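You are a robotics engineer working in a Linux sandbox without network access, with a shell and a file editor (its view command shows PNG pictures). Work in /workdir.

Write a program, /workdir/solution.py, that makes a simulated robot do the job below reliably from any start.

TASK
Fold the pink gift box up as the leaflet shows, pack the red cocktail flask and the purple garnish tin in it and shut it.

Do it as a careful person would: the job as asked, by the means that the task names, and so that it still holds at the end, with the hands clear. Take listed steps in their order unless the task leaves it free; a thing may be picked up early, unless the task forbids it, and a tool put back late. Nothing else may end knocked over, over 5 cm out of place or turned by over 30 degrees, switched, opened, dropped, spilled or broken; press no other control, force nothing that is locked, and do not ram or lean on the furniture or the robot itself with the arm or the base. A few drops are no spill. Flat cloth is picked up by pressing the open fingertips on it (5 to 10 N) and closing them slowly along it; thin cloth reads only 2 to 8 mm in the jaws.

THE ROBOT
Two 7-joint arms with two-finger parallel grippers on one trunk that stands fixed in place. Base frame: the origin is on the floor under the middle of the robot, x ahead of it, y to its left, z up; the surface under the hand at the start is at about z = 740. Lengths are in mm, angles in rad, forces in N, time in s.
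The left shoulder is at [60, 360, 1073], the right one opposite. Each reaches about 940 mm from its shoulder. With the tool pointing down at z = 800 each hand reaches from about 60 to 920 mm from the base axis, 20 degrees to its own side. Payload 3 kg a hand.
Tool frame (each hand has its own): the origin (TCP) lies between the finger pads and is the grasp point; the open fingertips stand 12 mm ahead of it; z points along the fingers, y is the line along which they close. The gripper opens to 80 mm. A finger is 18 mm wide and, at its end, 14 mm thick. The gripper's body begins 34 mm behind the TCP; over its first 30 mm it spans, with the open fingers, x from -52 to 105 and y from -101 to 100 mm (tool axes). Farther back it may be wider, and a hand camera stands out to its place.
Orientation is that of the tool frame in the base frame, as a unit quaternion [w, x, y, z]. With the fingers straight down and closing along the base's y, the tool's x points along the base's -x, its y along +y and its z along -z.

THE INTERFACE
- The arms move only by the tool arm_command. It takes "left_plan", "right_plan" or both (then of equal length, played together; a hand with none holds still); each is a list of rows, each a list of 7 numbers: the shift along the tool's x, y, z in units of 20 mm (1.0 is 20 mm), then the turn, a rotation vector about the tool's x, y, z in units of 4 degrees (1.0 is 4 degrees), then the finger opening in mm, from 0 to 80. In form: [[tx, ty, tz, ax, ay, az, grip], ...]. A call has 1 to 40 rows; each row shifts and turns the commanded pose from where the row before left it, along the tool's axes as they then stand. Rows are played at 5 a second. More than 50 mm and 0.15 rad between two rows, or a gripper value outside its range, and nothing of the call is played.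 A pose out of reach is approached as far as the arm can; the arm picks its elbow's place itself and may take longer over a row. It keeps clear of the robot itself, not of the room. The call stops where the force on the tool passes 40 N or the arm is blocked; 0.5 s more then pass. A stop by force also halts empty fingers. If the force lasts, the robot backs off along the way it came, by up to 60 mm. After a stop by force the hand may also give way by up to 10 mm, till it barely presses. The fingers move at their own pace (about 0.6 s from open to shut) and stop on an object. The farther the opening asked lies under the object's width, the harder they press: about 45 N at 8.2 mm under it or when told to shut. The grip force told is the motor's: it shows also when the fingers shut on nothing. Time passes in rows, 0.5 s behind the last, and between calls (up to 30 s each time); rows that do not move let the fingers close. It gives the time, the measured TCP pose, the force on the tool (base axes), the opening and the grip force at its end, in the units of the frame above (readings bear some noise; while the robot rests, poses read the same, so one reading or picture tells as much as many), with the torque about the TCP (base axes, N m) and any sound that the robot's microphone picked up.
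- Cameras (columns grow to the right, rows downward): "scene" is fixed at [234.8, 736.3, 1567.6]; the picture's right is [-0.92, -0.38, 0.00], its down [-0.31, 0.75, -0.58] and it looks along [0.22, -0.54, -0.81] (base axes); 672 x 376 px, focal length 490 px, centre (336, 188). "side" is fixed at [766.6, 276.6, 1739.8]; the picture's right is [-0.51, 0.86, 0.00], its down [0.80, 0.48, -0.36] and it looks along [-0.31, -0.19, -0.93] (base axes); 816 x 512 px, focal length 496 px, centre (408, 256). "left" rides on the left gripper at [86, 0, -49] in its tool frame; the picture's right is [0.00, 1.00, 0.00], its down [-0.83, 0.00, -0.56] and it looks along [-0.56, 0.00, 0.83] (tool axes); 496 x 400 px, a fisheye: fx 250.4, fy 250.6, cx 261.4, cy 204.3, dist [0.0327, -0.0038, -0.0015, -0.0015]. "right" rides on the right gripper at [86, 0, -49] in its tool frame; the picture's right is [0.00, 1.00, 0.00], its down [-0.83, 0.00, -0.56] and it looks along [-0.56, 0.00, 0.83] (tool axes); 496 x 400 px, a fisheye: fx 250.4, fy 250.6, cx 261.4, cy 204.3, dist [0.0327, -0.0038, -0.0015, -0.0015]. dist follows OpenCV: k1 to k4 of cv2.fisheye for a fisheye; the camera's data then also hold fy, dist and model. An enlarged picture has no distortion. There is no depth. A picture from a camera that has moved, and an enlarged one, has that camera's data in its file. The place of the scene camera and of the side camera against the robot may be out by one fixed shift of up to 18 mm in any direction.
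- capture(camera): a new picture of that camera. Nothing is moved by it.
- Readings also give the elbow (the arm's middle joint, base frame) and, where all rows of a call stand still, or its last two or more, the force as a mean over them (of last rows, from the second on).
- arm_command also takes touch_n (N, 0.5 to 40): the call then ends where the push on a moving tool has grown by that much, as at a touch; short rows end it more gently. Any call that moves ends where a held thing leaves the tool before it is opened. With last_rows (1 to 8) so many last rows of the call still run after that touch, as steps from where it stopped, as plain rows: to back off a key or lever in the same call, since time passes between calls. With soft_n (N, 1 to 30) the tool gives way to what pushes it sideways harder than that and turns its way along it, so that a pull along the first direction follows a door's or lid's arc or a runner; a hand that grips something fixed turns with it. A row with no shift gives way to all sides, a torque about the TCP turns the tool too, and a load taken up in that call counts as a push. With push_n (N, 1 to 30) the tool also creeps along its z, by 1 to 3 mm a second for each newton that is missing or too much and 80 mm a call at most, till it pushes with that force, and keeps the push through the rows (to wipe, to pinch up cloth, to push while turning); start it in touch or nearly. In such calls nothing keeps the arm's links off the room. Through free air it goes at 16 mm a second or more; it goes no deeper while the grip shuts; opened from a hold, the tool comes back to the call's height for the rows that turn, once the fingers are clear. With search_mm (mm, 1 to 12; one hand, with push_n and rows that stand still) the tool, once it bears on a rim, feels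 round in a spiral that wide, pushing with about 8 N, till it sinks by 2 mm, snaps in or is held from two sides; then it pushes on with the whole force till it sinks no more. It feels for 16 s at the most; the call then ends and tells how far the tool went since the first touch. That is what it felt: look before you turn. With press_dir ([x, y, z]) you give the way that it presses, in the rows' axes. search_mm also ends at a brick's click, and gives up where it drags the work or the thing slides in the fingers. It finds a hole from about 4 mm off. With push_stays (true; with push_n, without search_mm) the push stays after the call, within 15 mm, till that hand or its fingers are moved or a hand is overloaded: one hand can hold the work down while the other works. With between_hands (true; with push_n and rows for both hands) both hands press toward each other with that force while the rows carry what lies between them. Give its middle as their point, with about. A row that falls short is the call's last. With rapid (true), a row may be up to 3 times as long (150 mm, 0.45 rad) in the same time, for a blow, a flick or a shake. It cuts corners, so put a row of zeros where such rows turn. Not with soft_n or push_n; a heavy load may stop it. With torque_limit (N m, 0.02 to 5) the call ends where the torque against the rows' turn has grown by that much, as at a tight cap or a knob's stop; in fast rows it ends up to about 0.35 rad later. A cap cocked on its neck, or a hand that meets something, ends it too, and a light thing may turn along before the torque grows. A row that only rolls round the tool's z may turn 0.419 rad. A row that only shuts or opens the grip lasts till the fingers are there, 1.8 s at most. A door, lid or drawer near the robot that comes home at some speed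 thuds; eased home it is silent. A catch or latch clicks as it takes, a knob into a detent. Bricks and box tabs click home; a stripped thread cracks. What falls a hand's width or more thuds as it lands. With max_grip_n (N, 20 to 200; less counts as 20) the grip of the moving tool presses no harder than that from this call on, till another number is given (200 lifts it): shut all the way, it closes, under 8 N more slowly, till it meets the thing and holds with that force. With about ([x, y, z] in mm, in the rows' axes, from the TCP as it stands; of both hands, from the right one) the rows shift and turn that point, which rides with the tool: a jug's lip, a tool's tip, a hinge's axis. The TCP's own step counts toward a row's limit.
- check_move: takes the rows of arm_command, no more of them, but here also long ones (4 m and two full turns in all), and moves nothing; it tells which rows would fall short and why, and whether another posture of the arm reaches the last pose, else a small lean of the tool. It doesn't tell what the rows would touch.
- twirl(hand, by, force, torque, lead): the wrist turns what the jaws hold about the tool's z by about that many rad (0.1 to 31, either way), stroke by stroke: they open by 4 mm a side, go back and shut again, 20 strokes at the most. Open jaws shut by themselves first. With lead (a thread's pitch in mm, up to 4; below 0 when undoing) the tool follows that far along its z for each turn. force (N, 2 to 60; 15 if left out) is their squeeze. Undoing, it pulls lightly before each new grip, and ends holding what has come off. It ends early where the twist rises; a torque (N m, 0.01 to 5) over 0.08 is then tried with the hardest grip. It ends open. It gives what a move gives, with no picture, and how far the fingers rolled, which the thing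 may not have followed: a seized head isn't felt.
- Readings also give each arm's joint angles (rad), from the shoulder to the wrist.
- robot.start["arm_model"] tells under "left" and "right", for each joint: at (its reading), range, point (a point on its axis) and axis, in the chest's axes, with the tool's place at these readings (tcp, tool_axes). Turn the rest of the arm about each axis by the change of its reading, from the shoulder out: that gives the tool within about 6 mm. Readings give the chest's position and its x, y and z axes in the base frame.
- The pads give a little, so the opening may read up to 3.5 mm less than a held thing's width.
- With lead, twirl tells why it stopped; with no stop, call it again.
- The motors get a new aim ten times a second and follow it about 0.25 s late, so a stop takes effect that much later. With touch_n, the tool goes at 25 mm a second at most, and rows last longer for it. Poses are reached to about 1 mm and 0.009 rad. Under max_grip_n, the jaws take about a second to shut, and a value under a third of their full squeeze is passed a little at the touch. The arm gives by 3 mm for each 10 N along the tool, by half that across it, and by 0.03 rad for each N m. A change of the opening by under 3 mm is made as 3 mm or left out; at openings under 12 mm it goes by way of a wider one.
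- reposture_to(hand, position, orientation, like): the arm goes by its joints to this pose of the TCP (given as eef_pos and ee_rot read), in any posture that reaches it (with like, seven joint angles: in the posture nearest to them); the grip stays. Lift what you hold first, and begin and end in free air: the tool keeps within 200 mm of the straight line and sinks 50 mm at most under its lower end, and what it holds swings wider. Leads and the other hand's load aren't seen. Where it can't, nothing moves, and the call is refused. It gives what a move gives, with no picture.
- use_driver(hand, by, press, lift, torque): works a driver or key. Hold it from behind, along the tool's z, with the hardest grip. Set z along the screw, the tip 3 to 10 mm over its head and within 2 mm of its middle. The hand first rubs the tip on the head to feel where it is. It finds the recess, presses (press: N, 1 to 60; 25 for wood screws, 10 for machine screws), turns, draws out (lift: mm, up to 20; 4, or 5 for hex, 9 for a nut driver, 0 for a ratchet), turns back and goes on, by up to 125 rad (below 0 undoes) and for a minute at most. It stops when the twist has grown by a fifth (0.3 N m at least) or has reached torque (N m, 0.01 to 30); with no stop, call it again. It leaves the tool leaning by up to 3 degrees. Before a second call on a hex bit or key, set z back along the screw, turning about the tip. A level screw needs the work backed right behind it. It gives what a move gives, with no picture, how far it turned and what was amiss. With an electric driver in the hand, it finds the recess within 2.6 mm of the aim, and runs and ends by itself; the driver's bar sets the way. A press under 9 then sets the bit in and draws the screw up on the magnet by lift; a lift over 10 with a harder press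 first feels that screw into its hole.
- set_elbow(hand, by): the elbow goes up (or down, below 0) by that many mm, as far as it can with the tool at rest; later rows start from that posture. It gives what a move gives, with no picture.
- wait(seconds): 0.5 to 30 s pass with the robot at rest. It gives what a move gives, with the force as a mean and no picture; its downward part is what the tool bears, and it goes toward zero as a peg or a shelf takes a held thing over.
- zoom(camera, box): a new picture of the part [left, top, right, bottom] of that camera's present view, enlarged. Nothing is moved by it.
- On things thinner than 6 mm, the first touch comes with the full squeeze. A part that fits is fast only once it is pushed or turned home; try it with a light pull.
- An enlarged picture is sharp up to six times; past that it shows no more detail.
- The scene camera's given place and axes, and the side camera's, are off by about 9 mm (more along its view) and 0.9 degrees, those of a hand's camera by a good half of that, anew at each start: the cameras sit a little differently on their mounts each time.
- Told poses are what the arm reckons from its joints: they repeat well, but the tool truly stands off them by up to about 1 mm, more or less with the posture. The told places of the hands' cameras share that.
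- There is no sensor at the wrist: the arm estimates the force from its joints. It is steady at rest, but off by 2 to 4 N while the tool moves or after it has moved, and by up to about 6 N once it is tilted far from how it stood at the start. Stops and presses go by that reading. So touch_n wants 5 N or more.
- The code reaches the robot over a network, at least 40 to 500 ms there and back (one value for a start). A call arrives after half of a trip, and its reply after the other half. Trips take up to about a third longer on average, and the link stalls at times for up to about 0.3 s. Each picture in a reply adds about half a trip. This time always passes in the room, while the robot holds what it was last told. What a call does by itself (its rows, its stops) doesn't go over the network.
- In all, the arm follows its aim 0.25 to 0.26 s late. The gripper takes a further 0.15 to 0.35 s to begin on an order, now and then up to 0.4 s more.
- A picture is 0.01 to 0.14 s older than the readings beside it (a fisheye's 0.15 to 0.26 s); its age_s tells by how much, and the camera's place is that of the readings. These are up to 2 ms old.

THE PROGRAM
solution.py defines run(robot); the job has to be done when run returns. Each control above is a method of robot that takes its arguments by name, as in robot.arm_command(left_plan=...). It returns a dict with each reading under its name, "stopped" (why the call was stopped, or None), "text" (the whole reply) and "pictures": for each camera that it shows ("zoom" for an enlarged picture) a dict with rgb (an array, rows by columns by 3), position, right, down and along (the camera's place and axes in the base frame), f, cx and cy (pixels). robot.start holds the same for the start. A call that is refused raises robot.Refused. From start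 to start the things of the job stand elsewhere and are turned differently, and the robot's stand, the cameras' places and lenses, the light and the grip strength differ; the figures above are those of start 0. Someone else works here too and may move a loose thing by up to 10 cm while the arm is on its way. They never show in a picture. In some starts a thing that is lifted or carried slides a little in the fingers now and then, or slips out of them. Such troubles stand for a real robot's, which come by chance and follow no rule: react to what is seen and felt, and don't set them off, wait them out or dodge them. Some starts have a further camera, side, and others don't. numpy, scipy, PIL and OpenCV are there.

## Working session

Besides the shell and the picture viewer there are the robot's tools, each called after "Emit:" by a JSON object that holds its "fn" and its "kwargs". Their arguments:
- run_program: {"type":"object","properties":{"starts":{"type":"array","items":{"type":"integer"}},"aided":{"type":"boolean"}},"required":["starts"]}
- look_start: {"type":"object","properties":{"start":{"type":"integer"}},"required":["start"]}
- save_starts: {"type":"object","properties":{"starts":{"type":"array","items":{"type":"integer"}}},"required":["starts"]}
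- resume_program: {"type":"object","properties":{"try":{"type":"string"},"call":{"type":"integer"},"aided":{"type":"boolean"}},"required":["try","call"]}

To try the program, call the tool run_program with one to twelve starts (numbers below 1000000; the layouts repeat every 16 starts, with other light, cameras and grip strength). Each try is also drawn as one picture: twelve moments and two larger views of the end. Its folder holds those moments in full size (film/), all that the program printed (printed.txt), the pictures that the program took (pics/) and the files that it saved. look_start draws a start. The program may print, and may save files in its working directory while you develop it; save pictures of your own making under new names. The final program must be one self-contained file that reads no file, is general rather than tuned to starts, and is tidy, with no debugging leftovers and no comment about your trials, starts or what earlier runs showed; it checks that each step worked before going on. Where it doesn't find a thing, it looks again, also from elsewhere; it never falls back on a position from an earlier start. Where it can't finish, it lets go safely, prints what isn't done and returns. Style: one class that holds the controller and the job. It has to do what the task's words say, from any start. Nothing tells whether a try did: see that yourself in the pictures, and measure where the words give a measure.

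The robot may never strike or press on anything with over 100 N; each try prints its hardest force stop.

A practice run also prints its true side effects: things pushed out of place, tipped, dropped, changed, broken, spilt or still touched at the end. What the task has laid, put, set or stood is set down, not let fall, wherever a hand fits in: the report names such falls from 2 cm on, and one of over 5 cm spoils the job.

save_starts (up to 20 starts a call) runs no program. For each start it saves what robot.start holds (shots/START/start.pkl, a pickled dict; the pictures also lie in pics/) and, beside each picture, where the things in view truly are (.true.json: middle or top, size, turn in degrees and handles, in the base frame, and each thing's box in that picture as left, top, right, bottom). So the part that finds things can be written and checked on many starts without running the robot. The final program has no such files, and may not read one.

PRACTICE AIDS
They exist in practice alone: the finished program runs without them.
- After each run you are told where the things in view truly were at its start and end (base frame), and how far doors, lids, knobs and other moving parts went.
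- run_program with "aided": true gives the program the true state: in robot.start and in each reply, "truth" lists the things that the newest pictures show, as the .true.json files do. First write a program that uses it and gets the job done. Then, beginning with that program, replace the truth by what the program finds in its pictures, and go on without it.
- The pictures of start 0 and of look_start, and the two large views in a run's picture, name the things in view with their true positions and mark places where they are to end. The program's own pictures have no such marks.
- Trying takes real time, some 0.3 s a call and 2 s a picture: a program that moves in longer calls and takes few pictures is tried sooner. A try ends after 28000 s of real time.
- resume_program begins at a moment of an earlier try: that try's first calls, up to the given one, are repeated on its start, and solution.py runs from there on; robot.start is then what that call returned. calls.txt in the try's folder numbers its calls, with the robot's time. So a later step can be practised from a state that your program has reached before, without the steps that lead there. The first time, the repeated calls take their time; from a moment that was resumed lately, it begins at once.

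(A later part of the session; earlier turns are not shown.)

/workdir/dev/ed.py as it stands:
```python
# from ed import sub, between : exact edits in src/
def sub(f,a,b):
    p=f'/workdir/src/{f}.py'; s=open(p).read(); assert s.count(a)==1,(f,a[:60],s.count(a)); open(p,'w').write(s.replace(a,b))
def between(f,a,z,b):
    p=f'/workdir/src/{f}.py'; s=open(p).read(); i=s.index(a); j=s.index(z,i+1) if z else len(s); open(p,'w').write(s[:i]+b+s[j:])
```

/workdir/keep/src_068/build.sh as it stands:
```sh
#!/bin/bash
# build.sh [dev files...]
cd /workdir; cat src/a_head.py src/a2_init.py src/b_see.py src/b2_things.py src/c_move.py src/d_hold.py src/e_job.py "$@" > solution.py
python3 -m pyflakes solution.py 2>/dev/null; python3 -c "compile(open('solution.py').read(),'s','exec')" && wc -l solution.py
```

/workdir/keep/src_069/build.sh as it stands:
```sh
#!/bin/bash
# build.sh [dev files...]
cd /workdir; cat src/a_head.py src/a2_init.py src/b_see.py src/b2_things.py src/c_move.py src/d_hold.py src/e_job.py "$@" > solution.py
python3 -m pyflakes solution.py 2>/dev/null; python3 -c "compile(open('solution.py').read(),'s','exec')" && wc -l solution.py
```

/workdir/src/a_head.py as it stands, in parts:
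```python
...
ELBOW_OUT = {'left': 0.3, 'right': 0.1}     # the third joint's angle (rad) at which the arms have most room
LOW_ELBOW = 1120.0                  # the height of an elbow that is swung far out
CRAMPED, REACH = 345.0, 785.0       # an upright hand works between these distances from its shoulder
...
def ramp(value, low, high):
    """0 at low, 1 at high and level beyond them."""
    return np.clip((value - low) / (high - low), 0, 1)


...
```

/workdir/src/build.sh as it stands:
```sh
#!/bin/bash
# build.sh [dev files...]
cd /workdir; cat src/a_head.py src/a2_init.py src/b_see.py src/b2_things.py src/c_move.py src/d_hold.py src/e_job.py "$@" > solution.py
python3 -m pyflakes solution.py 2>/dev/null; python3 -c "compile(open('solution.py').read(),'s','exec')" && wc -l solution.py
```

```bash
cd /workdir && cat dev/armclear.py | cut -c1-200; python3 dev/armclear.py 070 14 | cut -c1-200; python3 dev/armclear.py 068 10 | cut -c1-200; grep -h "leant" runs/06[2-9]*/log.txt runs/070*/log.txt | cut -c1-120 | sort | uniq -c
```

```text
import sys,pickle,glob,numpy as np
sys.path.insert(0,'/workdir/dev')
from arm import *
np.set_printoptions(precision=2,suppress=True,linewidth=220)
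lim=float(sys.argv[2]) if len(sys.argv)>2 else 20
for d in sorted(glob.glob(f'/workdir/runs/{sys.argv[1]}*')):
    rec=pickle.load(open(d+'/dev.pkl','rb'))[2]; print(d[-11:]); grp={}
    for x in rec:
        r=x['r']; ql,qr=r['left_joint angles'],r['right_joint angles']
        if np.linalg.norm(np.array(r['left_eef_pos'])-r['right_eef_pos'])>450: continue
        k=clear(ql,qr,r['left_gripper_width'],r['right_gripper_width'])
        if k[0]<lim:
            g=(x['n']//12,k[1],k[2])
            if g not in grp or k[0]<grp[g][0]: grp[g]=(k[0],f"  #{x['n']} {'/'.join(x['who'].split('/')[-3:]):38} c{k[0]:.0f} {k[1]}-{k[2]} sw{swivel('left',ql):.0f},{swivel('right',qr):.0f} q3 {ql[2]
    for g in grp.values(): print(g[1])
070_start87
  #247 _run_code/fold_ears/fold_ear           c14 motor-motor sw12,3 q3 0.48,0.07 
  #281 _run_code/fold_front/raise_front       c4 hand-hand sw-1,17 q3 -0.04,0.43 
070_start91
  #243 _run_code/fold_front/raise_front       c8 hand-hand sw0,16 q3 0.03,0.45 
  #416 crease_wing/fold/dwell                 c14 hand-hand sw27,5 q3 0.63,0.21 
  #446 crease_wing/fold/prise                 c14 motor-motor sw18,41 q3 0.50,0.90 
  #447 fold_back/crease_wing/fold             c12 hand-hand sw18,37 q3 0.50,0.89 
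070_start92
  #158 fold_ears/fold_ear/dwell               c8 motor-l7 sw-6,15 q3 -0.23,0.45 
  #230 fold_front/raise_front/dwell           c7 hand-hand sw2,15 q3 0.22,0.47 
  #383 fold/prise/travel                      c6 motor-motor sw12,32 q3 0.36,0.85 STOP
  #385 stand_clear/let_go/grip                c6 motor-motor sw12,32 q3 0.36,0.85 
  #422 fold_back/crease_wing/fold             c13 hand-hand sw22,27 q3 0.62,0.79 
070_start95
  #45 fold_sides/raise_near_side/fold        c12 hand-hand sw4,7 q3 0.13,0.12 
  #87 raise_far_side/fold/dwell              c14 motor-l6 sw1,16 q3 0.04,0.35 
  #212 _run_code/fold_ears/fold_ear           c11 motor-motor sw15,-1 q3 0.56,-0.01 
  #247 _run_code/fold_front/raise_front       c6 hand-hand sw0,16 q3 0.02,0.41 
068_start32
  #261 fold_front/raise_front/dwell           c4 hand-hand sw2,15 q3 0.20,0.46 
068_start34
  #297 _run_code/fold_front/raise_front       c5 hand-hand sw0,16 q3 0.04,0.45 
068_start38
  #289 _run_code/fold_front/raise_front       c5 hand-hand sw2,15 q3 0.17,0.43 
068_start39
  #278 _run_code/fold_front/raise_front       c5 hand-hand sw-1,18 q3 -0.03,0.45 
068_start40
  #297 fold_front/raise_front/dwell           c6 hand-hand sw2,16 q3 0.17,0.45 
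068_start44
  #161 fold_ears/fold_ear/dwell               c7 motor-l7 sw-6,15 q3 -0.24,0.46 
  #197 _run_code/fold_ears/fold_ear           c9 motor-motor sw2,-11 q3 0.19,-0.28 
  #233 _run_code/fold_front/raise_front       c6 hand-hand sw2,15 q3 0.23,0.45 
068_start45
  #186 fold_ears/fold_ear/dwell               c8 motor-l7 sw-6,15 q3 -0.23,0.46 
  #258 fold_front/raise_front/dwell           c4 hand-hand sw2,15 q3 0.19,0.45 
068_start46
  #215 _run_code/fold_front/raise_front       c6 hand-hand sw0,17 q3 0.01,0.44 
  #216 fold_front/raise_front/dwell           c6 hand-hand sw0,17 q3 0.01,0.43 
      1   NOTE #383 travel/prise: the right forearm leant on something, up to 33 N
      1   NOTE #389 travel/prise: the left forearm leant on something, up to 39 N
      1   NOTE #390 let_go/stand_clear: the left forearm leant on something, up to 8 N
      1   NOTE #391 grip/let_go: the left forearm leant on something, up to 5 N
      1   NOTE #392 let_go/stand_clear: the right forearm leant on something, up to 4 N
      1   NOTE #394 travel/prise: the left forearm leant on something, up to 70 N
      1   NOTE #395 let_go/stand_clear: the left forearm leant on something, up to 10 N
      1   NOTE #396 grip/let_go: the left forearm leant on something, up to 6 N
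      1   NOTE #397 let_go/stand_clear: the left forearm leant on something, up to 4 N
      1   NOTE #422 travel/prise: the right forearm leant on something, up to 45 N
      1   NOTE #423 let_go/stand_clear: the left forearm leant on something, up to 9 N
      1   NOTE #424 grip/let_go: the left forearm leant on something, up to 5 N
      1   NOTE #425 let_go/stand_clear: the right forearm leant on something, up to 6 N
      1   NOTE #451 travel/prise: the left forearm leant on something, up to 35 N
      1   NOTE #452 let_go/stand_clear: the left forearm leant on something, up to 7 N
      1   NOTE #453 grip/let_go: the left forearm leant on something, up to 7 N
      1   NOTE #454 let_go/stand_clear: the right forearm leant on something, up to 13 N
      1   NOTE #540 travel/prise: the left forearm leant on something, up to 8 N
```

```bash
cd /workdir && sed -n 24,48p dev/mock3.py | cut -c1-240; python3 dev/trace.py 070_start95 186 216 -b -c | grep -E 'fold_ear' | cut -c1-170
```

```text
    def follow(m,plans):
        q=dict(m.q); X={h:m.pose(h) for h in H}; worst=(999,'',''); short=0; lim=(9,'')
        for i in range(max(len(p) for p in plans.values())):
            for h,p in plans.items():
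                r=p[i]
                if not any(r[:6]): continue
                x,M=X[h]; n=int(max(np.linalg.norm(r[:3])*20/30,np.linalg.norm(r[3:6])*4/6))+1; d=M@np.array(r[:3])*20/n; Q=Rot.from_rotvec(np.radians(np.array(r[3:6])*4)/n).as_matrix()
                for _ in range(n): x=x+d; M=M@Q; q[h],e=track(h,q[h],x,M)
                X[h]=x,M; short=max(short,e); g=np.minimum(q[h]-RG[:,0],RG[:,1]-q[h]); lim=min(lim,(round(g.min(),2),f'{h[0]}{g.argmin()+1}'))
            if np.linalg.norm(X['left'][0]-X['right'][0])<420 and any(any(p[i][:6]) for p in plans.values()): worst=min(worst,clear(q['left'],q['right'],*[m.s[h+'_gripper_width'] for h in H]))
        return q,X,worst,short,lim
    def note(m,worst,short,lim):
        st=[f.name for f in traceback.extract_stack() if f.filename=='<string>']; k=max([i for i,n in enumerate(st) if n=='step'] or [0])
        m.log.append(('/'.join(n for n in st[k+1:] if n not in('<lambda>','play','call','move')),worst,short,lim,[round(swivel(h,m.q[h])) for h in H]))
    def arm_command(m,left_plan=None,right_plan=None,**k):
        m.s=dict(m.s); m.n+=1; plans={h:p for h,p in zip(H,(left_plan,right_plan)) if p}
        for p in plans.values():
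            assert 1<=len(p)<=40,len(p); json.dumps(p)
            for r in p: assert np.linalg.norm(r[:3])*20<=50 and np.radians(np.linalg.norm(r[3:6])*4)<=.15 and 0<=r[6]<=80,r
        m.q,X,*res=m.follow(plans); m.note(*res)
        for h,p in plans.items():
            r=p[-1]; q=Rot.from_matrix(X[h][1]).as_quat(); m.s[h+'_eef_pos']=list(X[h][0]); m.s[h+'_ee_rot']=[q[3],*q[:3]]; m.s[h+'_gripper_width']={0:2.6,40:51}.get(r[6],r[6])
            m.s[h+'_ft_force']=[0,0,25*(abs(np.linalg.norm(p[0][:3])*20-1.1)<.12)]
        m.s['clock']+=len(left_plan or right_plan)*.2+.8; m.s['text']='heard: click'; m.sync()
        return m.s
#186 320 fold_ear/travel l[118.5 107.1  22.8] F[ 0 -1 -2] g0.0 r[-53.4  75.1  32.1] F[0 1 7] g2.8 d[-0.  -1.7  3.9] c95 motor-motor T(597,158,89) s+90 s-75 fe-83 
#187 325 fold_ears/fold_ear l[60.2 32.6 23.4] F[ 3 -2  0] g0.0 r[-53.4  75.1  32. ] F[0 1 6] g2.8 d[-0.  -1.7  3.8] c64 motor-motor fe+136 
#188 333 fold_ear/dwell l[60.4 32.6 23.5] F[ 3 -1  0] g0.0 r[-53.3  75.1  32. ] F[0 1 6] g2.8 d[ 0.1 -1.7  3.8] c64 motor-motor T(597,159,89) 
#189 335 fold_ears/fold_ear l[107.7  35.   23.4] F[ 0 -1 -1] g0.0 r[-53.3  75.1  32. ] F[0 1 7] g2.8 d[ 0.1 -1.7  3.8] c89 motor-motor fe+80 
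#211 362 fold_ear/travel l[44.1 76.8 33.6] F[ 0  2 12] g2.8 d[ 0.2 -0.5  4.5] r[-118.3 -110.7   14.4] F[0 0 0] g0.0 c97 motor-motor  
#212 367 fold_ears/fold_ear l[44.  75.9 33.3] F[ 1  1 10] g2.8 d[ 0.2 -1.3  4.2] r[-53.2 -48.5  15.1] F[-1  2  0] g0.0 c11 motor-motor T(599,160,90) s+89 s-74 be-139 
#213 374 fold_ear/dwell l[44.1 75.9 33.3] F[ 1  1 10] g2.8 d[ 0.3 -1.3  4.2] r[-53.2 -48.4  15. ] F[-1  2  0] g0.0 c11 motor-motor be-140 
#214 377 fold_ears/fold_ear l[44.1 75.9 33.3] F[ 1  0 10] g2.8 d[ 0.3 -1.3  4.2] r[-108.2  -40.6   15.2] F[0 1 0] g0.0 c68 motor-motor s-75 be-81 
```

```bash
cd /workdir && python3 - <<'E'
import sys; sys.path.insert(0,'/workdir/dev')
from ed import sub
sub('d_hold',"aside = su * 9 * ramp(angle, 70, 130) * (sv > 0)    # from the holding hand","aside = su * (6 + 3 * sv) * ramp(angle, 70, 130)    # from the holding hand")
E
src/build.sh && python3 dev/mock3.py 0 4 9 | grep -v '^   haul\|^   put' | cut -c1-110;  src/build.sh dev/devlog.py
```

```text
1758 solution.py
The box is folded, packed and shut.
START 0 {'flask': 65, 'tin': -94} calls 540 time 935 [451.  150.3] reposture (80, 195)
  calibration_views                              83 hand-hand      sw[0, 3] short 0 lim 0.0 r7
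  raise_near_side/fold                           13 hand-hand      sw[11, -3] short 0 lim 0.46 l4
  raise_far_side/square_up/pinch_side/approach/travel   14 upper-l6       sw[-6, -7] short 0 lim 0.22 l4
  set_sides/fold                                 18 hand-hand      sw[5, 16] short 0 lim 0.22 l4
  fold_ear                                       12 motor-motor    sw[4, -9] short 0 lim 0.06 l4
  raise_front                                     7 hand-hand      sw[2, 15] short 0 lim 0.14 l4
  crease_wing/fold                               14 hand-hand      sw[25, 8] short 0 lim 0.12 l4
  crease_flap/fold                               16 cam-hand       sw[11, 3] short 0 lim 0.22 r4
  shut_lid/tuck_flap                             19 motor-motor    sw[0, -22] short 0 lim 0.0 r7
The box is folded, packed and shut.
START 4 {'flask': 115, 'tin': 154} calls 477 time 860 [601.   160.99] reposture (45, 6)
  raise_near_side/fold                           13 hand-hand      sw[4, 11] short 0 lim 0.49 l4
  set_sides/fold                                 18 hand-hand      sw[3, 18] short 0 lim 0.45 r2
  fold_ear                                        4 motor-motor    sw[13, -7] short 0 lim 0.44 l4
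  raise_front                                     7 hand-hand      sw[1, 13] short 0 lim 0.55 r6
  crease_wing/fold                               13 hand-hand      sw[13, 4] short 0 lim 0.07 r2
  crease_flap/fold                               16 cam-hand       sw[15, 5] short 0 lim 0.57 l7
  pack                                           17 motor-motor    sw[4, -8] short 0 lim 0.24 r7
The box is folded, packed and shut.
START 9 {'flask': 82, 'tin': 117} calls 490 time 878 [551.  180.3] reposture (58, 6)
  raise_near_side/fold                           14 hand-hand      sw[5, 23] short 0 lim 0.34 r7
  raise_far_side/fold                            17 motor-l6       sw[3, 14] short 0 lim 0.39 r7
  set_sides/fold                                 18 hand-hand      sw[3, 18] short 0 lim 0.5 r6
  fold_ear                                        6 motor-motor    sw[12, -8] short 0 lim 0.27 l4
  raise_front                                     7 hand-hand      sw[2, 13] short 0 lim 0.43 l4
  crease_wing/fold                               13 hand-hand      sw[18, 4] short 0 lim 0.08 r2
  crease_flap/fold                               16 cam-hand       sw[15, 4] short 0 lim 0.56 r4
  shut_lid/lower_lid/bring_lid_over              34 motor-hand     sw[5, -6] short 0 lim 0.0 r7
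1843 solution.py
```

```bash
cd /workdir && sed -i 's/LOW_ELBOW = 1120.0/LOW_ELBOW = 1135.0/' src/a_head.py && src/build.sh dev/devlog.py
```

```text
1843 solution.py
```

Emit:
{"fn": "run_program", "kwargs": {"starts": [92,91,95,87,32,44,93,84], "aided": true}}

```text
start 92: the program ran to its end; ended at 1181 s after 641 calls; force stops 1, the hardest at 49 N; side effects: none; picture: runs/073_start92/film.png
truly, at the start (base frame, mm): pink gift box middle [540.0, 20.0, 741.0], turned -161.0 degrees; red cocktail flask middle [736.0, -340.0, 749.0], turned 154.0 degrees; pink gift box inside top [541.0, 19.0, 743.0], turned -161.0 degrees; purple garnish tin middle [437.0, -267.0, 748.0], turned 166.0 degrees; pink gift box left front ear middle [602.0, 156.0, 741.0], turned to -0.0 degrees (shut 90.0, open 0.0); leaflet middle [781.0, 319.0, 873.0], turned -86.0 degrees; pink gift box left side middle [638.0, 54.0, 741.0], turned to -0.0 degrees (shut 90.0, open 0.0); pink gift box front wall middle [505.0, 122.0, 741.0], turned to -0.0 degrees (shut 90.0, open 0.0); pink gift box wall top middle [495.0, 151.0, 741.0], turned to -0.0 degrees (shut 90.0, open 0.0); pink gift box inner wall middle [485.0, 178.0, 741.0], turned to -0.0 degrees (shut 90.0, open 0.0); pink gift box left back ear middle [673.0, -47.0, 741.0], turned to 0.0 degrees (shut 90.0, open 0.0); pink gift box back wall middle [576.0, -82.0, 741.0], turned to -0.0 degrees (shut 90.0, open 0.0); pink gift box right lid wing middle [524.0, -213.0, 741.0], turned to 0.0 degrees (shut 90.0, open 0.0); pink gift box right front ear middle [408.0, 88.0, 741.0], turned to -0.0 degrees (shut 90.0, open 0.0); pink gift box right side middle [443.0, -14.0, 741.0], turned to -0.0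 degrees (shut 90.0, open 0.0); pink gift box lid flap middle [643.0, -272.0, 741.0], turned to 0.0 degrees (shut 90.0, open 0.0)
truly, at the end (base frame, mm): pink gift box middle [451.0, 169.0, 741.0], turned -180.0 degrees; red cocktail flask middle [446.0, 190.0, 752.0], turned 90.0 degrees; pink gift box inside top [451.0, 168.0, 743.0], turned -180.0 degrees; purple garnish tin middle [451.0, 133.0, 751.0], turned 73.0 degrees; red oak chip tin middle [445.0, 620.0, 763.0], turned -90.0 degrees; blue almond dish middle [550.0, 615.0, 754.0], turned -90.0 degrees; small whisky glass middle [550.0, 697.0, 780.0], turned -90.0 degrees; pink gift box wall top middle [451.0, 248.0, 795.0], turned to 90.4 degrees (shut 90.0, open 0.0); oak smoker top middle [442.0, 713.0, 759.0], turned -90.0 degrees; pink gift box front wall middle [451.0, 251.0, 768.0], turned to 89.5 degrees (shut 90.0, open 0.0); pink gift box lid flap middle [451.0, 240.0, 773.0], turned to 87.6 degrees (shut 90.0, open 0.0); pink gift box inner wall middle [451.0, 244.0, 768.0], turned to 88.9 degrees (shut 90.0, open 0.0); pink gift box left front ear middle [498.0, 248.0, 768.0], turned to 89.6 degrees (shut 90.0, open 0.0); pink gift box right front ear middle [404.0, 248.0, 768.0], turned to 89.6 degrees (shut 90.0, open 0.0); pink gift box back wall middle [451.0, 87.0, 768.0], turned to 87.6 degrees (shut 90.0, open 0.0); pink gift box right back ear middle [404.0, 91.0, 768.0], turned to 89.5 degrees (shut 90.0, open 0.0)
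truly, parts that move: pink gift box left front ear turns from 90 (shut) to 0 (open) degrees: -0 at the start, -0 to 138.4 on the way, 89.6 at the end; pink gift box left side turns from 90 (shut) to 0 (open) degrees: -0 at the start, -0 to 131.3 on the way, 89.3 at the end; pink gift box front wall turns from 90 (shut) to 0 (open) degrees: -0 at the start, -1.2 to 90.5 on the way, 89.5 at the end; pink gift box wall top turns from 90 (shut) to 0 (open) degrees: -0 at the start, -0.2 to 97.4 on the way, 90.4 at the end; pink gift box inner wall turns from 90 (shut) to 0 (open) degrees: -0 at the start, -0.1 to 103 on the way, 88.9 at the end; pink gift box left back ear turns from 90 (shut) to 0 (open) degrees: 0 at the start, 0 to 141.1 on the way, 89.4 at the end; pink gift box back wall turns from 90 (shut) to 0 (open) degrees: -0 at the start, -2.2 to 90.5 on the way, 87.6 at the end; pink gift box right lid wing turns from 90 (shut) to 0 (open) degrees: 0 at the start, -0.2 to 153.4 on the way, 90.2 at the end

start 91: the program ran to its end; ended at 1014 s after 594 calls; force stops 0; side effects: none; picture: runs/073_start91/film.png
truly, at the start (base frame, mm): pink gift box middle [550.0, 108.0, 741.0], turned -167.0 degrees; red cocktail flask middle [515.0, -356.0, 749.0], turned -43.0 degrees; pink gift box inside top [551.0, 107.0, 743.0], turned -167.0 degrees; purple garnish tin middle [734.0, -229.0, 748.0], turned 35.0 degrees; pink gift box lid flap middle [621.0, -193.0, 741.0], turned to 0.0 degrees (shut 90.0, open 0.0); pink gift box right lid wing middle [510.0, -122.0, 741.0], turned to 0.0 degrees (shut 90.0, open 0.0); pink gift box left side middle [651.0, 132.0, 741.0], turned to -0.0 degrees (shut 90.0, open 0.0); pink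 gift box left front ear middle [626.0, 237.0, 741.0], turned to -0.0 degrees (shut 90.0, open 0.0); pink gift box front wall middle [526.0, 214.0, 741.0], turned to -0.0 degrees (shut 90.0, open 0.0); pink gift box lid middle [599.0, -97.0, 741.0], turned to 0.0 degrees (shut 90.0, open 0.0); pink gift box left back ear middle [675.0, 27.0, 741.0], turned to 0.0 degrees (shut 90.0, open 0.0); pink gift box wall top middle [519.0, 243.0, 741.0], turned to -0.0 degrees (shut 90.0, open 0.0); pink gift box back wall middle [575.0, 3.0, 741.0], turned to -0.0 degrees (shut 90.0, open 0.0); leaflet middle [845.0, 341.0, 873.0], turned -90.0 degrees; pink gift box inner wall middle [512.0, 272.0, 741.0], turned to -0.0 degrees (shut 90.0, open 0.0); pink gift box right side middle [450.0, 85.0, 741.0], turned to -0.0 degrees (shut 90.0, open 0.0)
truly, at the end (base frame, mm): pink gift box middle [500.0, 181.0, 741.0], turned -180.0 degrees; red cocktail flask middle [494.0, 202.0, 752.0], turned -89.0 degrees; pink gift box inside top [500.0, 180.0, 743.0], turned -180.0 degrees; purple garnish tin middle [500.0, 145.0, 751.0], turned -55.0 degrees; red oak chip tin middle [495.0, 620.0, 763.0], turned -90.0 degrees; blue almond dish middle [600.0, 615.0, 754.0], turned -90.0 degrees; pink gift box wall top middle [499.0, 260.0, 795.0], turned to 89.2 degrees (shut 90.0, open 0.0); oak smoker top middle [492.0, 713.0, 759.0], turned -90.0 degrees; pink gift box right front ear middle [452.0, 259.0, 768.0], turned to 89.6 degrees (shut 90.0, open 0.0); pink gift box front wall middle [499.0, 263.0, 768.0], turned to 89.5 degrees (shut 90.0, open 0.0); pink gift box lid flap middle [499.0, 252.0, 775.0], turned to 88.0 degrees (shut 90.0, open 0.0); small whisky glass middle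 [600.0, 697.0, 780.0], turned -90.0 degrees; pink gift box inner wall middle [499.0, 256.0, 768.0], turned to 90.0 degrees (shut 90.0, open 0.0); pink gift box left front ear middle [547.0, 260.0, 768.0], turned to 89.6 degrees (shut 90.0, open 0.0); pink gift box right back ear middle [453.0, 103.0, 768.0], turned to 89.5 degrees (shut 90.0, open 0.0); pink gift box back wall middle [501.0, 99.0, 768.0], turned to 87.6 degrees (shut 90.0, open 0.0)
truly, parts that move: pink gift box lid flap turns from 90 (shut) to 0 (open) degrees: 0 at the start, 0 to 112.8 on the way, 88 at the end; pink gift box right lid wing turns from 90 (shut) to 0 (open) degrees: 0 at the start, -0.2 to 153 on the way, 91.3 at the end; pink gift box left side turns from 90 (shut) to 0 (open) degrees: -0 at the start, -0 to 133.1 on the way, 89.2 at the end; pink gift box left front ear turns from 90 (shut) to 0 (open) degrees: -0 at the start, -0 to 140.3 on the way, 89.6 at the end; pink gift box front wall turns from 90 (shut) to 0 (open) degrees: -0 at the start, -1.7 to 90.5 on the way, 89.5 at the end; pink gift box lid turns from 90 (shut) to 0 (open) degrees: 0 at the start, -1.2 to 91.6 on the way, 91.6 at the end; pink gift box left back ear turns from 90 (shut) to 0 (open) degrees: 0 at the start, -0.1 to 141.3 on the way, 89.4 at the end; pink gift box wall top turns from 90 (shut) to 0 (open) degrees: -0 at the start, -0.4 to 97.9 on the way, 89.2 at the end

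start 95: the program ran to its end; ended at 1040 s after 569 calls; force stops 0; side effects: none; picture: runs/073_start95/film.png
truly, at the start (base frame, mm): pink gift box middle [686.0, 156.0, 741.0], turned 12.0 degrees; red cocktail flask middle [829.0, -237.0, 749.0], turned 148.0 degrees; pink gift box inside top [686.0, 158.0, 743.0], turned 12.0 degrees; purple garnish tin middle [604.0, -243.0, 748.0], turned -164.0 degrees; pink gift box back wall middle [665.0, 263.0, 741.0], turned to -0.0 degrees (shut 90.0, open 0.0); pink gift box left back ear middle [564.0, 241.0, 741.0], turned to 0.0 degrees (shut 90.0, open 0.0); pink gift box lid middle [644.0, 363.0, 741.0], turned to 0.0 degrees (shut 90.0, open 0.0); pink gift box right back ear middle [766.0, 282.0, 741.0], turned to 0.0 degrees (shut 90.0, open 0.0); pink gift box left side middle [585.0, 136.0, 741.0], turned to -0.0 degrees (shut 90.0, open 0.0); pink gift box left lid wing middle [553.0, 348.0, 741.0], turned to 0.0 degrees (shut 90.0, open 0.0); pink gift box right lid wing middle [734.0, 385.0, 741.0], turned to 0.0 degrees (shut 90.0, open 0.0); pink gift box right side middle [788.0, 177.0, 741.0], turned to -0.0 degrees (shut 90.0, open 0.0); pink gift box lid flap middle [625.0, 460.0, 741.0], turned to 0.0 degrees (shut 90.0, open 0.0); pink gift box front wall middle [708.0, 50.0, 741.0], turned to -0.0 degrees (shut 90.0, open 0.0); pink gift box left front ear middle [607.0, 31.0, 741.0], turned to -0.0 degrees (shut 90.0, open 0.0); leaflet middle [942.0, 326.0, 873.0], turned -87.0 degrees
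truly, at the end (base frame, mm): pink gift box middle [606.0, 166.0, 741.0], turned 179.0 degrees; red cocktail flask middle [605.0, 187.0, 752.0], turned 89.0 degrees; pink gift box inside top [606.0, 164.0, 743.0], turned 179.0 degrees; purple garnish tin middle [606.0, 124.0, 751.0], turned 110.0 degrees; red oak chip tin middle [595.0, 620.0, 763.0], turned -90.0 degrees; oak smoker top middle [592.0, 713.0, 759.0], turned -90.0 degrees; pink gift box wall top middle [608.0, 245.0, 795.0], turned to 90.0 degrees (shut 90.0, open 0.0); pink gift box right front ear middle [560.0, 245.0, 768.0], turned to 89.6 degrees (shut 90.0, open 0.0); pink gift box right back ear middle [557.0, 89.0, 768.0], turned to 89.5 degrees (shut 90.0, open 0.0); blue almond dish middle [700.0, 615.0, 754.0], turned -90.0 degrees; pink gift box front wall middle [608.0, 248.0, 768.0], turned to 89.5 degrees (shut 90.0, open 0.0); pink gift box back wall middle [604.0, 83.0, 768.0], turned to 87.6 degrees (shut 90.0, open 0.0); pink gift box lid flap middle [607.0, 236.0, 773.0], turned to 87.4 degrees (shut 90.0, open 0.0); pink gift box inner wall middle [608.0, 241.0, 768.0], turned to 89.2 degrees (shut 90.0, open 0.0); small whisky glass middle [700.0, 697.0, 780.0], turned -90.0 degrees; pink gift box left front ear middle [655.0, 244.0, 768.0], turned to 89.6 degrees (shut 90.0, open 0.0)
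truly, parts that move: pink gift box back wall turns from 90 (shut) to 0 (open) degrees: -0 at the start, -2.2 to 90.5 on the way, 87.6 at the end; pink gift box left back ear turns from 90 (shut) to 0 (open) degrees: 0 at the start, 0 to 139.4 on the way, 89.5 at the end; pink gift box lid turns from 90 (shut) to 0 (open) degrees: 0 at the start, -1 to 92.3 on the way, 92.3 at the end; pink gift box right back ear turns from 90 (shut) to 0 (open) degrees: 0 at the start, 0 to 137.3 on the way, 89.5 at the end; pink gift box left side turns from 90 (shut) to 0 (open) degrees: -0 at the start, -0 to 126.6 on the way, 89.3 at the end; pink gift box left lid wing turns from 90 (shut) to 0 (open) degrees: 0 at the start, 0 to 152.5 on the way, 91 at the end; pink gift box right lid wing turns from 90 (shut) to 0 (open) degrees: 0 at the start, -0.3 to 153.6 on the way, 91.5 at the end; pink gift box right side turns from 90 (shut) to 0 (open) degrees: -0 at the start, -0 to 132.7 on the way, 89.7 at the end

start 87: the program ran to its end; ended at 984 s after 597 calls; force stops 0; side effects: none; picture: runs/073_start87/film.png
truly, at the start (base frame, mm): pink gift box middle [638.0, 234.0, 741.0], turned 161.0 degrees; red cocktail flask middle [784.0, -68.0, 749.0], turned -30.0 degrees; pink gift box inside top [638.0, 232.0, 743.0], turned 161.0 degrees; purple garnish tin middle [594.0, -173.0, 748.0], turned -81.0 degrees; pink gift box right side middle [540.0, 266.0, 741.0], turned to -0.0 degrees (shut 90.0, open 0.0); pink gift box right front ear middle [575.0, 368.0, 741.0], turned to -0.0 degrees (shut 90.0, open 0.0); pink gift box front wall middle [673.0, 336.0, 741.0], turned to -0.0 degrees (shut 90.0, open 0.0); pink gift box wall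 top middle [682.0, 365.0, 741.0], turned to -0.0 degrees (shut 90.0, open 0.0); pink gift box inner wall middle [691.0, 393.0, 741.0], turned to -0.0 degrees (shut 90.0, open 0.0); pink gift box right back ear middle [506.0, 164.0, 741.0], turned to 0.0 degrees (shut 90.0, open 0.0); pink gift box lid flap middle [540.0, -60.0, 741.0], turned to 0.0 degrees (shut 90.0, open 0.0); pink gift box back wall middle [604.0, 131.0, 741.0], turned to -0.0 degrees (shut 90.0, open 0.0); pink gift box left lid wing middle [657.0, 1.0, 741.0], turned to 0.0 degrees (shut 90.0, open 0.0); pink gift box left side middle [736.0, 201.0, 741.0], turned to -0.0 degrees (shut 90.0, open 0.0); pink gift box left front ear middle [770.0, 303.0, 741.0], turned to -0.0 degrees (shut 90.0, open 0.0); pink gift box lid middle [571.0, 33.0, 741.0], turned to -0.0 degrees (shut 90.0, open 0.0)
truly, at the end (base frame, mm): pink gift box middle [605.0, 175.0, 741.0], turned -179.0 degrees; red cocktail flask middle [602.0, 195.0, 752.0], turned -89.0 degrees; pink gift box inside top [605.0, 174.0, 743.0], turned -179.0 degrees; purple garnish tin middle [605.0, 139.0, 751.0], turned 175.0 degrees; pink gift box wall top middle [603.0, 254.0, 795.0], turned to 88.6 degrees (shut 90.0, open 0.0); pink gift box front wall middle [603.0, 257.0, 768.0], turned to 89.5 degrees (shut 90.0, open 0.0); pink gift box right back ear middle [559.0, 96.0, 768.0], turned to 89.5 degrees (shut 90.0, open 0.0); pink gift box lid flap middle [604.0, 246.0, 773.0], turned to 88.2 degrees (shut 90.0, open 0.0); pink gift box inner wall middle [603.0, 250.0, 768.0], turned to 90.6 degrees (shut 90.0, open 0.0); pink gift box back wall middle [607.0, 93.0, 768.0], turned to 88.1 degrees (shut 90.0, open 0.0);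 pink gift box left front ear middle [651.0, 255.0, 768.0], turned to 89.6 degrees (shut 90.0, open 0.0); pink gift box right lid wing middle [534.0, 171.0, 774.0], turned to 92.6 degrees (shut 90.0, open 0.0); pink gift box right side middle [528.0, 174.0, 768.0], turned to 89.9 degrees (shut 90.0, open 0.0); pink gift box left back ear middle [654.0, 98.0, 768.0], turned to 89.5 degrees (shut 90.0, open 0.0); pink gift box lid middle [605.0, 169.0, 795.0], turned to 91.6 degrees (shut 90.0, open 0.0); red oak chip tin middle [595.0, 820.0, 763.0], turned -90.0 degrees
truly, parts that move: pink gift box right side turns from 90 (shut) to 0 (open) degrees: -0 at the start, -0 to 126.8 on the way, 89.9 at the end; pink gift box right front ear turns from 90 (shut) to 0 (open) degrees: -0 at the start, -0 to 135 on the way, 89.6 at the end; pink gift box front wall turns from 90 (shut) to 0 (open) degrees: -0 at the start, -1 to 90.6 on the way, 89.5 at the end; pink gift box wall top turns from 90 (shut) to 0 (open) degrees: -0 at the start, -0.1 to 97.9 on the way, 88.6 at the end; pink gift box inner wall turns from 90 (shut) to 0 (open) degrees: -0 at the start, -0.1 to 106.4 on the way, 90.6 at the end; pink gift box right back ear turns from 90 (shut) to 0 (open) degrees: 0 at the start, 0 to 136.3 on the way, 89.5 at the end; pink gift box lid flap turns from 90 (shut) to 0 (open) degrees: 0 at the start, 0 to 114.4 on the way, 88.2 at the end; pink gift box back wall turns from 90 (shut) to 0 (open) degrees: -0 at the start, -2.2 to 90.5 on the way, 88.1 at the end

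start 32: the program ran to its end; ended at 1073 s after 601 calls; force stops 0; side effects: none; picture: runs/073_start32/film.png
truly, at the start (base frame, mm): pink gift box middle [458.0, 306.0, 741.0], turned -176.0 degrees; red cocktail flask middle [666.0, -131.0, 749.0], turned -35.0 degrees; pink gift box inside top [458.0, 304.0, 743.0], turned -176.0 degrees; purple garnish tin middle [408.0, -93.0, 748.0], turned 162.0 degrees; pink gift box lid flap middle [481.0, -3.0, 741.0], turned to 0.0 degrees (shut 90.0, open 0.0); pink gift box left lid wing middle [567.0, 99.0, 741.0], turned to 0.0 degrees (shut 90.0, open 0.0); pink gift box lid middle [474.0, 95.0, 741.0], turned to 0.0 degrees (shut 90.0, open 0.0); pink gift box front wall middle [450.0, 414.0, 741.0], turned to -0.0 degrees (shut 90.0, open 0.0); pink gift box right front ear middle [348.0, 406.0, 741.0], turned to -0.0 degrees (shut 90.0, open 0.0); pink gift box wall top middle [448.0, 444.0, 741.0], turned to -0.0 degrees (shut 90.0, open 0.0); pink gift box inner wall middle [446.0, 473.0, 741.0], turned to -0.0 degrees (shut 90.0, open 0.0); pink gift box right side middle [355.0, 298.0, 741.0], turned to -0.0 degrees (shut 90.0, open 0.0); pink gift box left front ear middle [553.0, 421.0, 741.0], turned to -0.0 degrees (shut 90.0, open 0.0); pink gift box right lid wing middle [382.0, 85.0, 741.0], turned to 0.0 degrees (shut 90.0, open 0.0); pink gift box left back ear middle [569.0, 207.0, 741.0], turned to 0.0 degrees (shut 90.0, open 0.0); pink gift box left side middle [561.0, 314.0, 741.0], turned to -0.0 degrees (shut 90.0, open 0.0)
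truly, at the end (base frame, mm): pink gift box middle [451.0, 164.0, 741.0], turned -180.0 degrees; red cocktail flask middle [446.0, 184.0, 752.0], turned -90.0 degrees; pink gift box inside top [451.0, 162.0, 743.0], turned -180.0 degrees; purple garnish tin middle [449.0, 127.0, 751.0], turned 72.0 degrees; pink gift box wall top middle [450.0, 242.0, 795.0], turned to 89.1 degrees (shut 90.0, open 0.0); pink gift box back wall middle [451.0, 82.0, 768.0], turned to 88.4 degrees (shut 90.0, open 0.0); pink gift box front wall middle [450.0, 246.0, 768.0], turned to 89.5 degrees (shut 90.0, open 0.0); pink gift box right back ear middle [404.0, 85.0, 768.0], turned to 89.5 degrees (shut 90.0, open 0.0); pink gift box lid flap middle [450.0, 235.0, 774.0], turned to 88.7 degrees (shut 90.0, open 0.0); pink gift box inner wall middle [450.0, 239.0, 768.0], turned to 90.1 degrees (shut 90.0, open 0.0); pink gift box left front ear middle [498.0, 243.0, 768.0], turned to 89.6 degrees (shut 90.0, open 0.0); pink gift box left back ear middle [499.0, 86.0, 768.0], turned to 89.5 degrees (shut 90.0, open 0.0); red oak chip tin middle [445.0, 770.0, 763.0], turned -90.0 degrees; blue almond dish middle [550.0, 765.0, 754.0], turned -90.0 degrees; pink gift box lid middle [451.0, 158.0, 795.0], turned to 91.1 degrees (shut 90.0, open 0.0); leaflet middle [780.0, 342.0, 873.0], turned -88.0 degrees
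truly, parts that move: pink gift box lid flap turns from 90 (shut) to 0 (open) degrees: 0 at the start, 0 to 118.6 on the way, 88.7 at the end; pink gift box left lid wing turns from 90 (shut) to 0 (open) degrees: 0 at the start, 0 to 153.6 on the way, 91.7 at the end; pink gift box lid turns from 90 (shut) to 0 (open) degrees: 0 at the start, -1.3 to 91.1 on the way, 91.1 at the end; pink gift box front wall turns from 90 (shut) to 0 (open) degrees: -0 at the start, -1.2 to 90.5 on the way, 89.5 at the end; pink gift box right front ear turns from 90 (shut) to 0 (open) degrees: -0 at the start, -0 to 140.2 on the way, 89.6 at the end; pink gift box wall top turns from 90 (shut) to 0 (open) degrees: -0 at the start, -0.2 to 97.9 on the way, 89.1 at the end; pink gift box inner wall turns from 90 (shut) to 0 (open) degrees: -0 at the start, -0.1 to 108.1 on the way, 90.1 at the end; pink gift box right side turns from 90 (shut) to 0 (open) degrees: -0 at the start, -0 to 126.5 on the way, 89.6 at the end

start 44: the program ran to its end; ended at 1032 s after 572 calls; force stops 0; side effects: none; picture: runs/073_start44/film.png
truly, at the start (base frame, mm): pink gift box middle [540.0, 20.0, 741.0], turned -161.0 degrees; red cocktail flask middle [736.0, -340.0, 749.0], turned 154.0 degrees; pink gift box inside top [541.0, 19.0, 743.0], turned -161.0 degrees; purple garnish tin middle [437.0, -267.0, 748.0], turned 166.0 degrees; pink gift box front wall middle [505.0, 122.0, 741.0], turned to -0.0 degrees (shut 90.0, open 0.0); pink gift box right front ear middle [408.0, 88.0, 741.0], turned to -0.0 degrees (shut 90.0, open 0.0); pink gift box right side middle [443.0, -14.0, 741.0], turned to -0.0 degrees (shut 90.0, open 0.0); pink gift box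 wall top middle [495.0, 151.0, 741.0], turned to -0.0 degrees (shut 90.0, open 0.0); pink gift box inner wall middle [485.0, 178.0, 741.0], turned to -0.0 degrees (shut 90.0, open 0.0); pink gift box left front ear middle [602.0, 156.0, 741.0], turned to -0.0 degrees (shut 90.0, open 0.0); pink gift box left side middle [638.0, 54.0, 741.0], turned to -0.0 degrees (shut 90.0, open 0.0); pink gift box back wall middle [576.0, -82.0, 741.0], turned to -0.0 degrees (shut 90.0, open 0.0); pink gift box right back ear middle [479.0, -115.0, 741.0], turned to 0.0 degrees (shut 90.0, open 0.0); pink gift box right lid wing middle [524.0, -213.0, 741.0], turned to 0.0 degrees (shut 90.0, open 0.0); pink gift box lid flap middle [643.0, -272.0, 741.0], turned to 0.0 degrees (shut 90.0, open 0.0); pink gift box left back ear middle [673.0, -47.0, 741.0], turned to 0.0 degrees (shut 90.0, open 0.0)
truly, at the end (base frame, mm): pink gift box middle [450.0, 168.0, 741.0], turned -180.0 degrees; red cocktail flask middle [447.0, 189.0, 752.0], turned 90.0 degrees; pink gift box inside top [450.0, 167.0, 743.0], turned -180.0 degrees; purple garnish tin middle [450.0, 129.0, 751.0], turned 76.0 degrees; red oak chip tin middle [445.0, 620.0, 763.0], turned -90.0 degrees; blue almond dish middle [550.0, 615.0, 754.0], turned -90.0 degrees; small whisky glass middle [550.0, 697.0, 780.0], turned -90.0 degrees; pink gift box wall top middle [449.0, 247.0, 795.0], turned to 89.6 degrees (shut 90.0, open 0.0); pink gift box front wall middle [449.0, 250.0, 768.0], turned to 89.5 degrees (shut 90.0, open 0.0); pink gift box back wall middle [450.0, 86.0, 768.0], turned to 87.6 degrees (shut 90.0, open 0.0); pink gift box inner wall middle [449.0, 243.0, 768.0], turned to 89.6 degrees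 (shut 90.0, open 0.0); pink gift box left front ear middle [497.0, 247.0, 768.0], turned to 89.6 degrees (shut 90.0, open 0.0); pink gift box lid flap middle [449.0, 239.0, 772.0], turned to 87.2 degrees (shut 90.0, open 0.0); pink gift box right front ear middle [402.0, 246.0, 768.0], turned to 89.6 degrees (shut 90.0, open 0.0); pink gift box right back ear middle [403.0, 90.0, 768.0], turned to 89.5 degrees (shut 90.0, open 0.0); pink gift box left back ear middle [498.0, 90.0, 768.0], turned to 89.4 degrees (shut 90.0, open 0.0)
truly, parts that move: pink gift box front wall turns from 90 (shut) to 0 (open) degrees: -0 at the start, -2.6 to 90.6 on the way, 89.5 at the end; pink gift box right front ear turns from 90 (shut) to 0 (open) degrees: -0 at the start, -0 to 138.1 on the way, 89.6 at the end; pink gift box right side turns from 90 (shut) to 0 (open) degrees: -0 at the start, -0 to 126.6 on the way, 90 at the end; pink gift box wall top turns from 90 (shut) to 0 (open) degrees: -0 at the start, -0.6 to 97.9 on the way, 89.6 at the end; pink gift box inner wall turns from 90 (shut) to 0 (open) degrees: -0 at the start, -0.4 to 100.2 on the way, 89.6 at the end; pink gift box left front ear turns from 90 (shut) to 0 (open) degrees: -0 at the start, -0 to 141.1 on the way, 89.6 at the end; pink gift box left side turns from 90 (shut) to 0 (open) degrees: -0 at the start, -0 to 133.8 on the way, 89.3 at the end; pink gift box back wall turns from 90 (shut) to 0 (open) degrees: -0 at the start, -2.1 to 90.5 on the way, 87.6 at the end

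start 93: the program ran to its end; ended at 1004 s after 592 calls; force stops 0; side effects: none; picture: runs/073_start93/film.png
truly, at the start (base frame, mm): pink gift box middle [521.0, 226.0, 741.0], turned 153.0 degrees; red cocktail flask middle [493.0, -211.0, 749.0], turned -21.0 degrees; pink gift box inside top [520.0, 224.0, 743.0], turned 153.0 degrees; purple garnish tin middle [743.0, -183.0, 748.0], turned -46.0 degrees; pink gift box wall top middle [583.0, 349.0, 741.0], turned to -0.0 degrees (shut 90.0, open 0.0); pink gift box inner wall middle [596.0, 376.0, 741.0], turned to -0.0 degrees (shut 90.0, open 0.0); pink gift box front wall middle [570.0, 323.0, 741.0], turned to -0.0 degrees (shut 90.0, open 0.0); pink gift box right front ear middle [477.0, 368.0, 741.0], turned to -0.0 degrees (shut 90.0, open 0.0); leaflet middle [786.0, 434.0, 873.0], turned -86.0 degrees; pink gift box left lid wing middle [508.0, -8.0, 741.0], turned to 0.0 degrees (shut 90.0, open 0.0); pink gift box left front ear middle [661.0, 276.0, 741.0], turned to -0.0 degrees (shut 90.0, open 0.0); pink gift box right side middle [429.0, 272.0, 741.0], turned to -0.0 degrees (shut 90.0, open 0.0); pink gift box lid flap middle [383.0, -51.0, 741.0], turned to 0.0 degrees (shut 90.0, open 0.0); pink gift box left side middle [614.0, 180.0, 741.0], turned to -0.0 degrees (shut 90.0, open 0.0); pink gift box lid middle [427.0, 37.0, 741.0], turned to 0.0 degrees (shut 90.0, open 0.0); pink gift box left back ear middle [565.0, 83.0, 741.0], turned to 0.0 degrees (shut 90.0, open 0.0)
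truly, at the end (base frame, mm): pink gift box middle [442.0, 161.0, 741.0], turned -180.0 degrees; red cocktail flask middle [436.0, 182.0, 752.0], turned -90.0 degrees; pink gift box inside top [442.0, 159.0, 743.0], turned -180.0 degrees; purple garnish tin middle [439.0, 122.0, 751.0], turned -136.0 degrees; red oak chip tin middle [445.0, 720.0, 763.0], turned -90.0 degrees; pink gift box wall top middle [442.0, 239.0, 794.0], turned to 90.7 degrees (shut 90.0, open 0.0); pink gift box back wall middle [442.0, 78.0, 768.0], turned to 87.5 degrees (shut 90.0, open 0.0); blue almond dish middle [550.0, 715.0, 754.0], turned -90.0 degrees; pink gift box front wall middle [442.0, 243.0, 768.0], turned to 89.5 degrees (shut 90.0, open 0.0); pink gift box right back ear middle [395.0, 82.0, 768.0], turned to 89.5 degrees (shut 90.0, open 0.0); pink gift box left back ear middle [489.0, 82.0, 768.0], turned to 89.4 degrees (shut 90.0, open 0.0); pink gift box lid flap middle [442.0, 231.0, 775.0], turned to 88.1 degrees (shut 90.0, open 0.0); pink gift box left front ear middle [489.0, 239.0, 768.0], turned to 89.6 degrees (shut 90.0, open 0.0); pink gift box inner wall middle [442.0, 236.0, 768.0], turned to 88.5 degrees (shut 90.0, open 0.0); pink gift box right front ear middle [395.0, 239.0, 768.0], turned to 89.6 degrees (shut 90.0, open 0.0); leaflet middle [786.0, 434.0, 873.0], turned -86.0 degrees
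truly, parts that move: pink gift box wall top turns from 90 (shut) to 0 (open) degrees: -0 at the start, -0.2 to 98 on the way, 90.7 at the end; pink gift box inner wall turns from 90 (shut) to 0 (open) degrees: -0 at the start, -0.1 to 105.8 on the way, 88.5 at the end; pink gift box front wall turns from 90 (shut) to 0 (open) degrees: -0 at the start, -1.8 to 90.6 on the way, 89.5 at the end; pink gift box right front ear turns from 90 (shut) to 0 (open) degrees: -0 at the start, -0 to 141.8 on the way, 89.6 at the end; pink gift box left lid wing turns from 90 (shut) to 0 (open) degrees: 0 at the start, 0 to 154.7 on the way, 92.2 at the end; pink gift box left front ear turns from 90 (shut) to 0 (open) degrees: -0 at the start, -0.2 to 140.2 on the way, 89.6 at the end; pink gift box right side turns from 90 (shut) to 0 (open) degrees: -0 at the start, -0 to 126.8 on the way, 89.9 at the end; pink gift box lid flap turns from 90 (shut) to 0 (open) degrees: 0 at the start, 0 to 113.5 on the way, 88.1 at the end

start 84: the program ran to its end; ended at 1068 s after 516 calls; force stops 0; side effects: none; picture: runs/073_start84/film.png
truly, at the start (base frame, mm): pink gift box middle [671.0, 89.0, 741.0], turned -160.0 degrees; red cocktail flask middle [585.0, -340.0, 749.0], turned -5.0 degrees; pink gift box inside top [671.0, 87.0, 743.0], turned -160.0 degrees; purple garnish tin middle [791.0, -290.0, 748.0], turned 149.0 degrees; pink gift box wall top middle [622.0, 218.0, 741.0], turned to -0.0 degrees (shut 90.0, open 0.0); pink gift box front wall middle [633.0, 190.0, 741.0], turned to -0.0 degrees (shut 90.0, open 0.0); pink gift box inner wall middle [612.0, 246.0, 741.0], turned to -0.0 degrees (shut 90.0, open 0.0); pink gift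 box left front ear middle [729.0, 225.0, 741.0], turned to -0.0 degrees (shut 90.0, open 0.0); pink gift box right front ear middle [536.0, 153.0, 741.0], turned to -0.0 degrees (shut 90.0, open 0.0); pink gift box left side middle [767.0, 125.0, 741.0], turned to -0.0 degrees (shut 90.0, open 0.0); pink gift box right side middle [574.0, 53.0, 741.0], turned to -0.0 degrees (shut 90.0, open 0.0); pink gift box right lid wing middle [659.0, -145.0, 741.0], turned to 0.0 degrees (shut 90.0, open 0.0); pink gift box back wall middle [708.0, -13.0, 741.0], turned to -0.0 degrees (shut 90.0, open 0.0); leaflet middle [938.0, 345.0, 873.0], turned -90.0 degrees; pink gift box left back ear middle [805.0, 24.0, 741.0], turned to 0.0 degrees (shut 90.0, open 0.0); pink gift box right back ear middle [612.0, -48.0, 741.0], turned to 0.0 degrees (shut 90.0, open 0.0)
truly, at the end (base frame, mm): pink gift box middle [596.0, 175.0, 741.0], turned -180.0 degrees; red cocktail flask middle [594.0, 194.0, 752.0], turned -89.0 degrees; purple garnish tin middle [594.0, 134.0, 751.0], turned 60.0 degrees; red oak chip tin middle [595.0, 620.0, 763.0], turned -90.0 degrees; pink gift box wall top middle [596.0, 254.0, 795.0], turned to 89.4 degrees (shut 90.0, open 0.0); pink gift box right front ear middle [548.0, 253.0, 768.0], turned to 89.6 degrees (shut 90.0, open 0.0); oak smoker top middle [592.0, 713.0, 759.0], turned -90.0 degrees; pink gift box front wall middle [595.0, 257.0, 768.0], turned to 89.5 degrees (shut 90.0, open 0.0); pink gift box lid flap middle [596.0, 245.0, 776.0], turned to 88.4 degrees (shut 90.0, open 0.0); blue almond dish middle [700.0, 615.0, 754.0], turned -90.0 degrees; pink gift box right back ear middle [549.0, 96.0, 768.0], turned to 89.5 degrees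 (shut 90.0, open 0.0); pink gift box inner wall middle [596.0, 250.0, 768.0], turned to 89.9 degrees (shut 90.0, open 0.0); pink gift box back wall middle [597.0, 92.0, 768.0], turned to 87.5 degrees (shut 90.0, open 0.0); pink gift box left front ear middle [643.0, 254.0, 768.0], turned to 89.6 degrees (shut 90.0, open 0.0); small whisky glass middle [700.0, 697.0, 780.0], turned -90.0 degrees; pink gift box right lid wing middle [523.0, 171.0, 776.0], turned to 88.0 degrees (shut 90.0, open 0.0)
truly, parts that move: pink gift box wall top turns from 90 (shut) to 0 (open) degrees: -0 at the start, -0.1 to 98 on the way, 89.4 at the end; pink gift box front wall turns from 90 (shut) to 0 (open) degrees: -0 at the start, -0.9 to 90.5 on the way, 89.5 at the end; pink gift box inner wall turns from 90 (shut) to 0 (open) degrees: -0 at the start, -0 to 101 on the way, 89.9 at the end; pink gift box left front ear turns from 90 (shut) to 0 (open) degrees: -0 at the start, -0 to 138.4 on the way, 89.6 at the end; pink gift box right front ear turns from 90 (shut) to 0 (open) degrees: -0 at the start, -0 to 138.2 on the way, 89.6 at the end; pink gift box left side turns from 90 (shut) to 0 (open) degrees: -0 at the start, -0 to 134.2 on the way, 89.2 at the end; pink gift box right side turns from 90 (shut) to 0 (open) degrees: -0 at the start, -0 to 126 on the way, 89.8 at the end; pink gift box right lid wing turns from 90 (shut) to 0 (open) degrees: 0 at the start, -0.3 to 152.2 on the way, 88 at the end
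```

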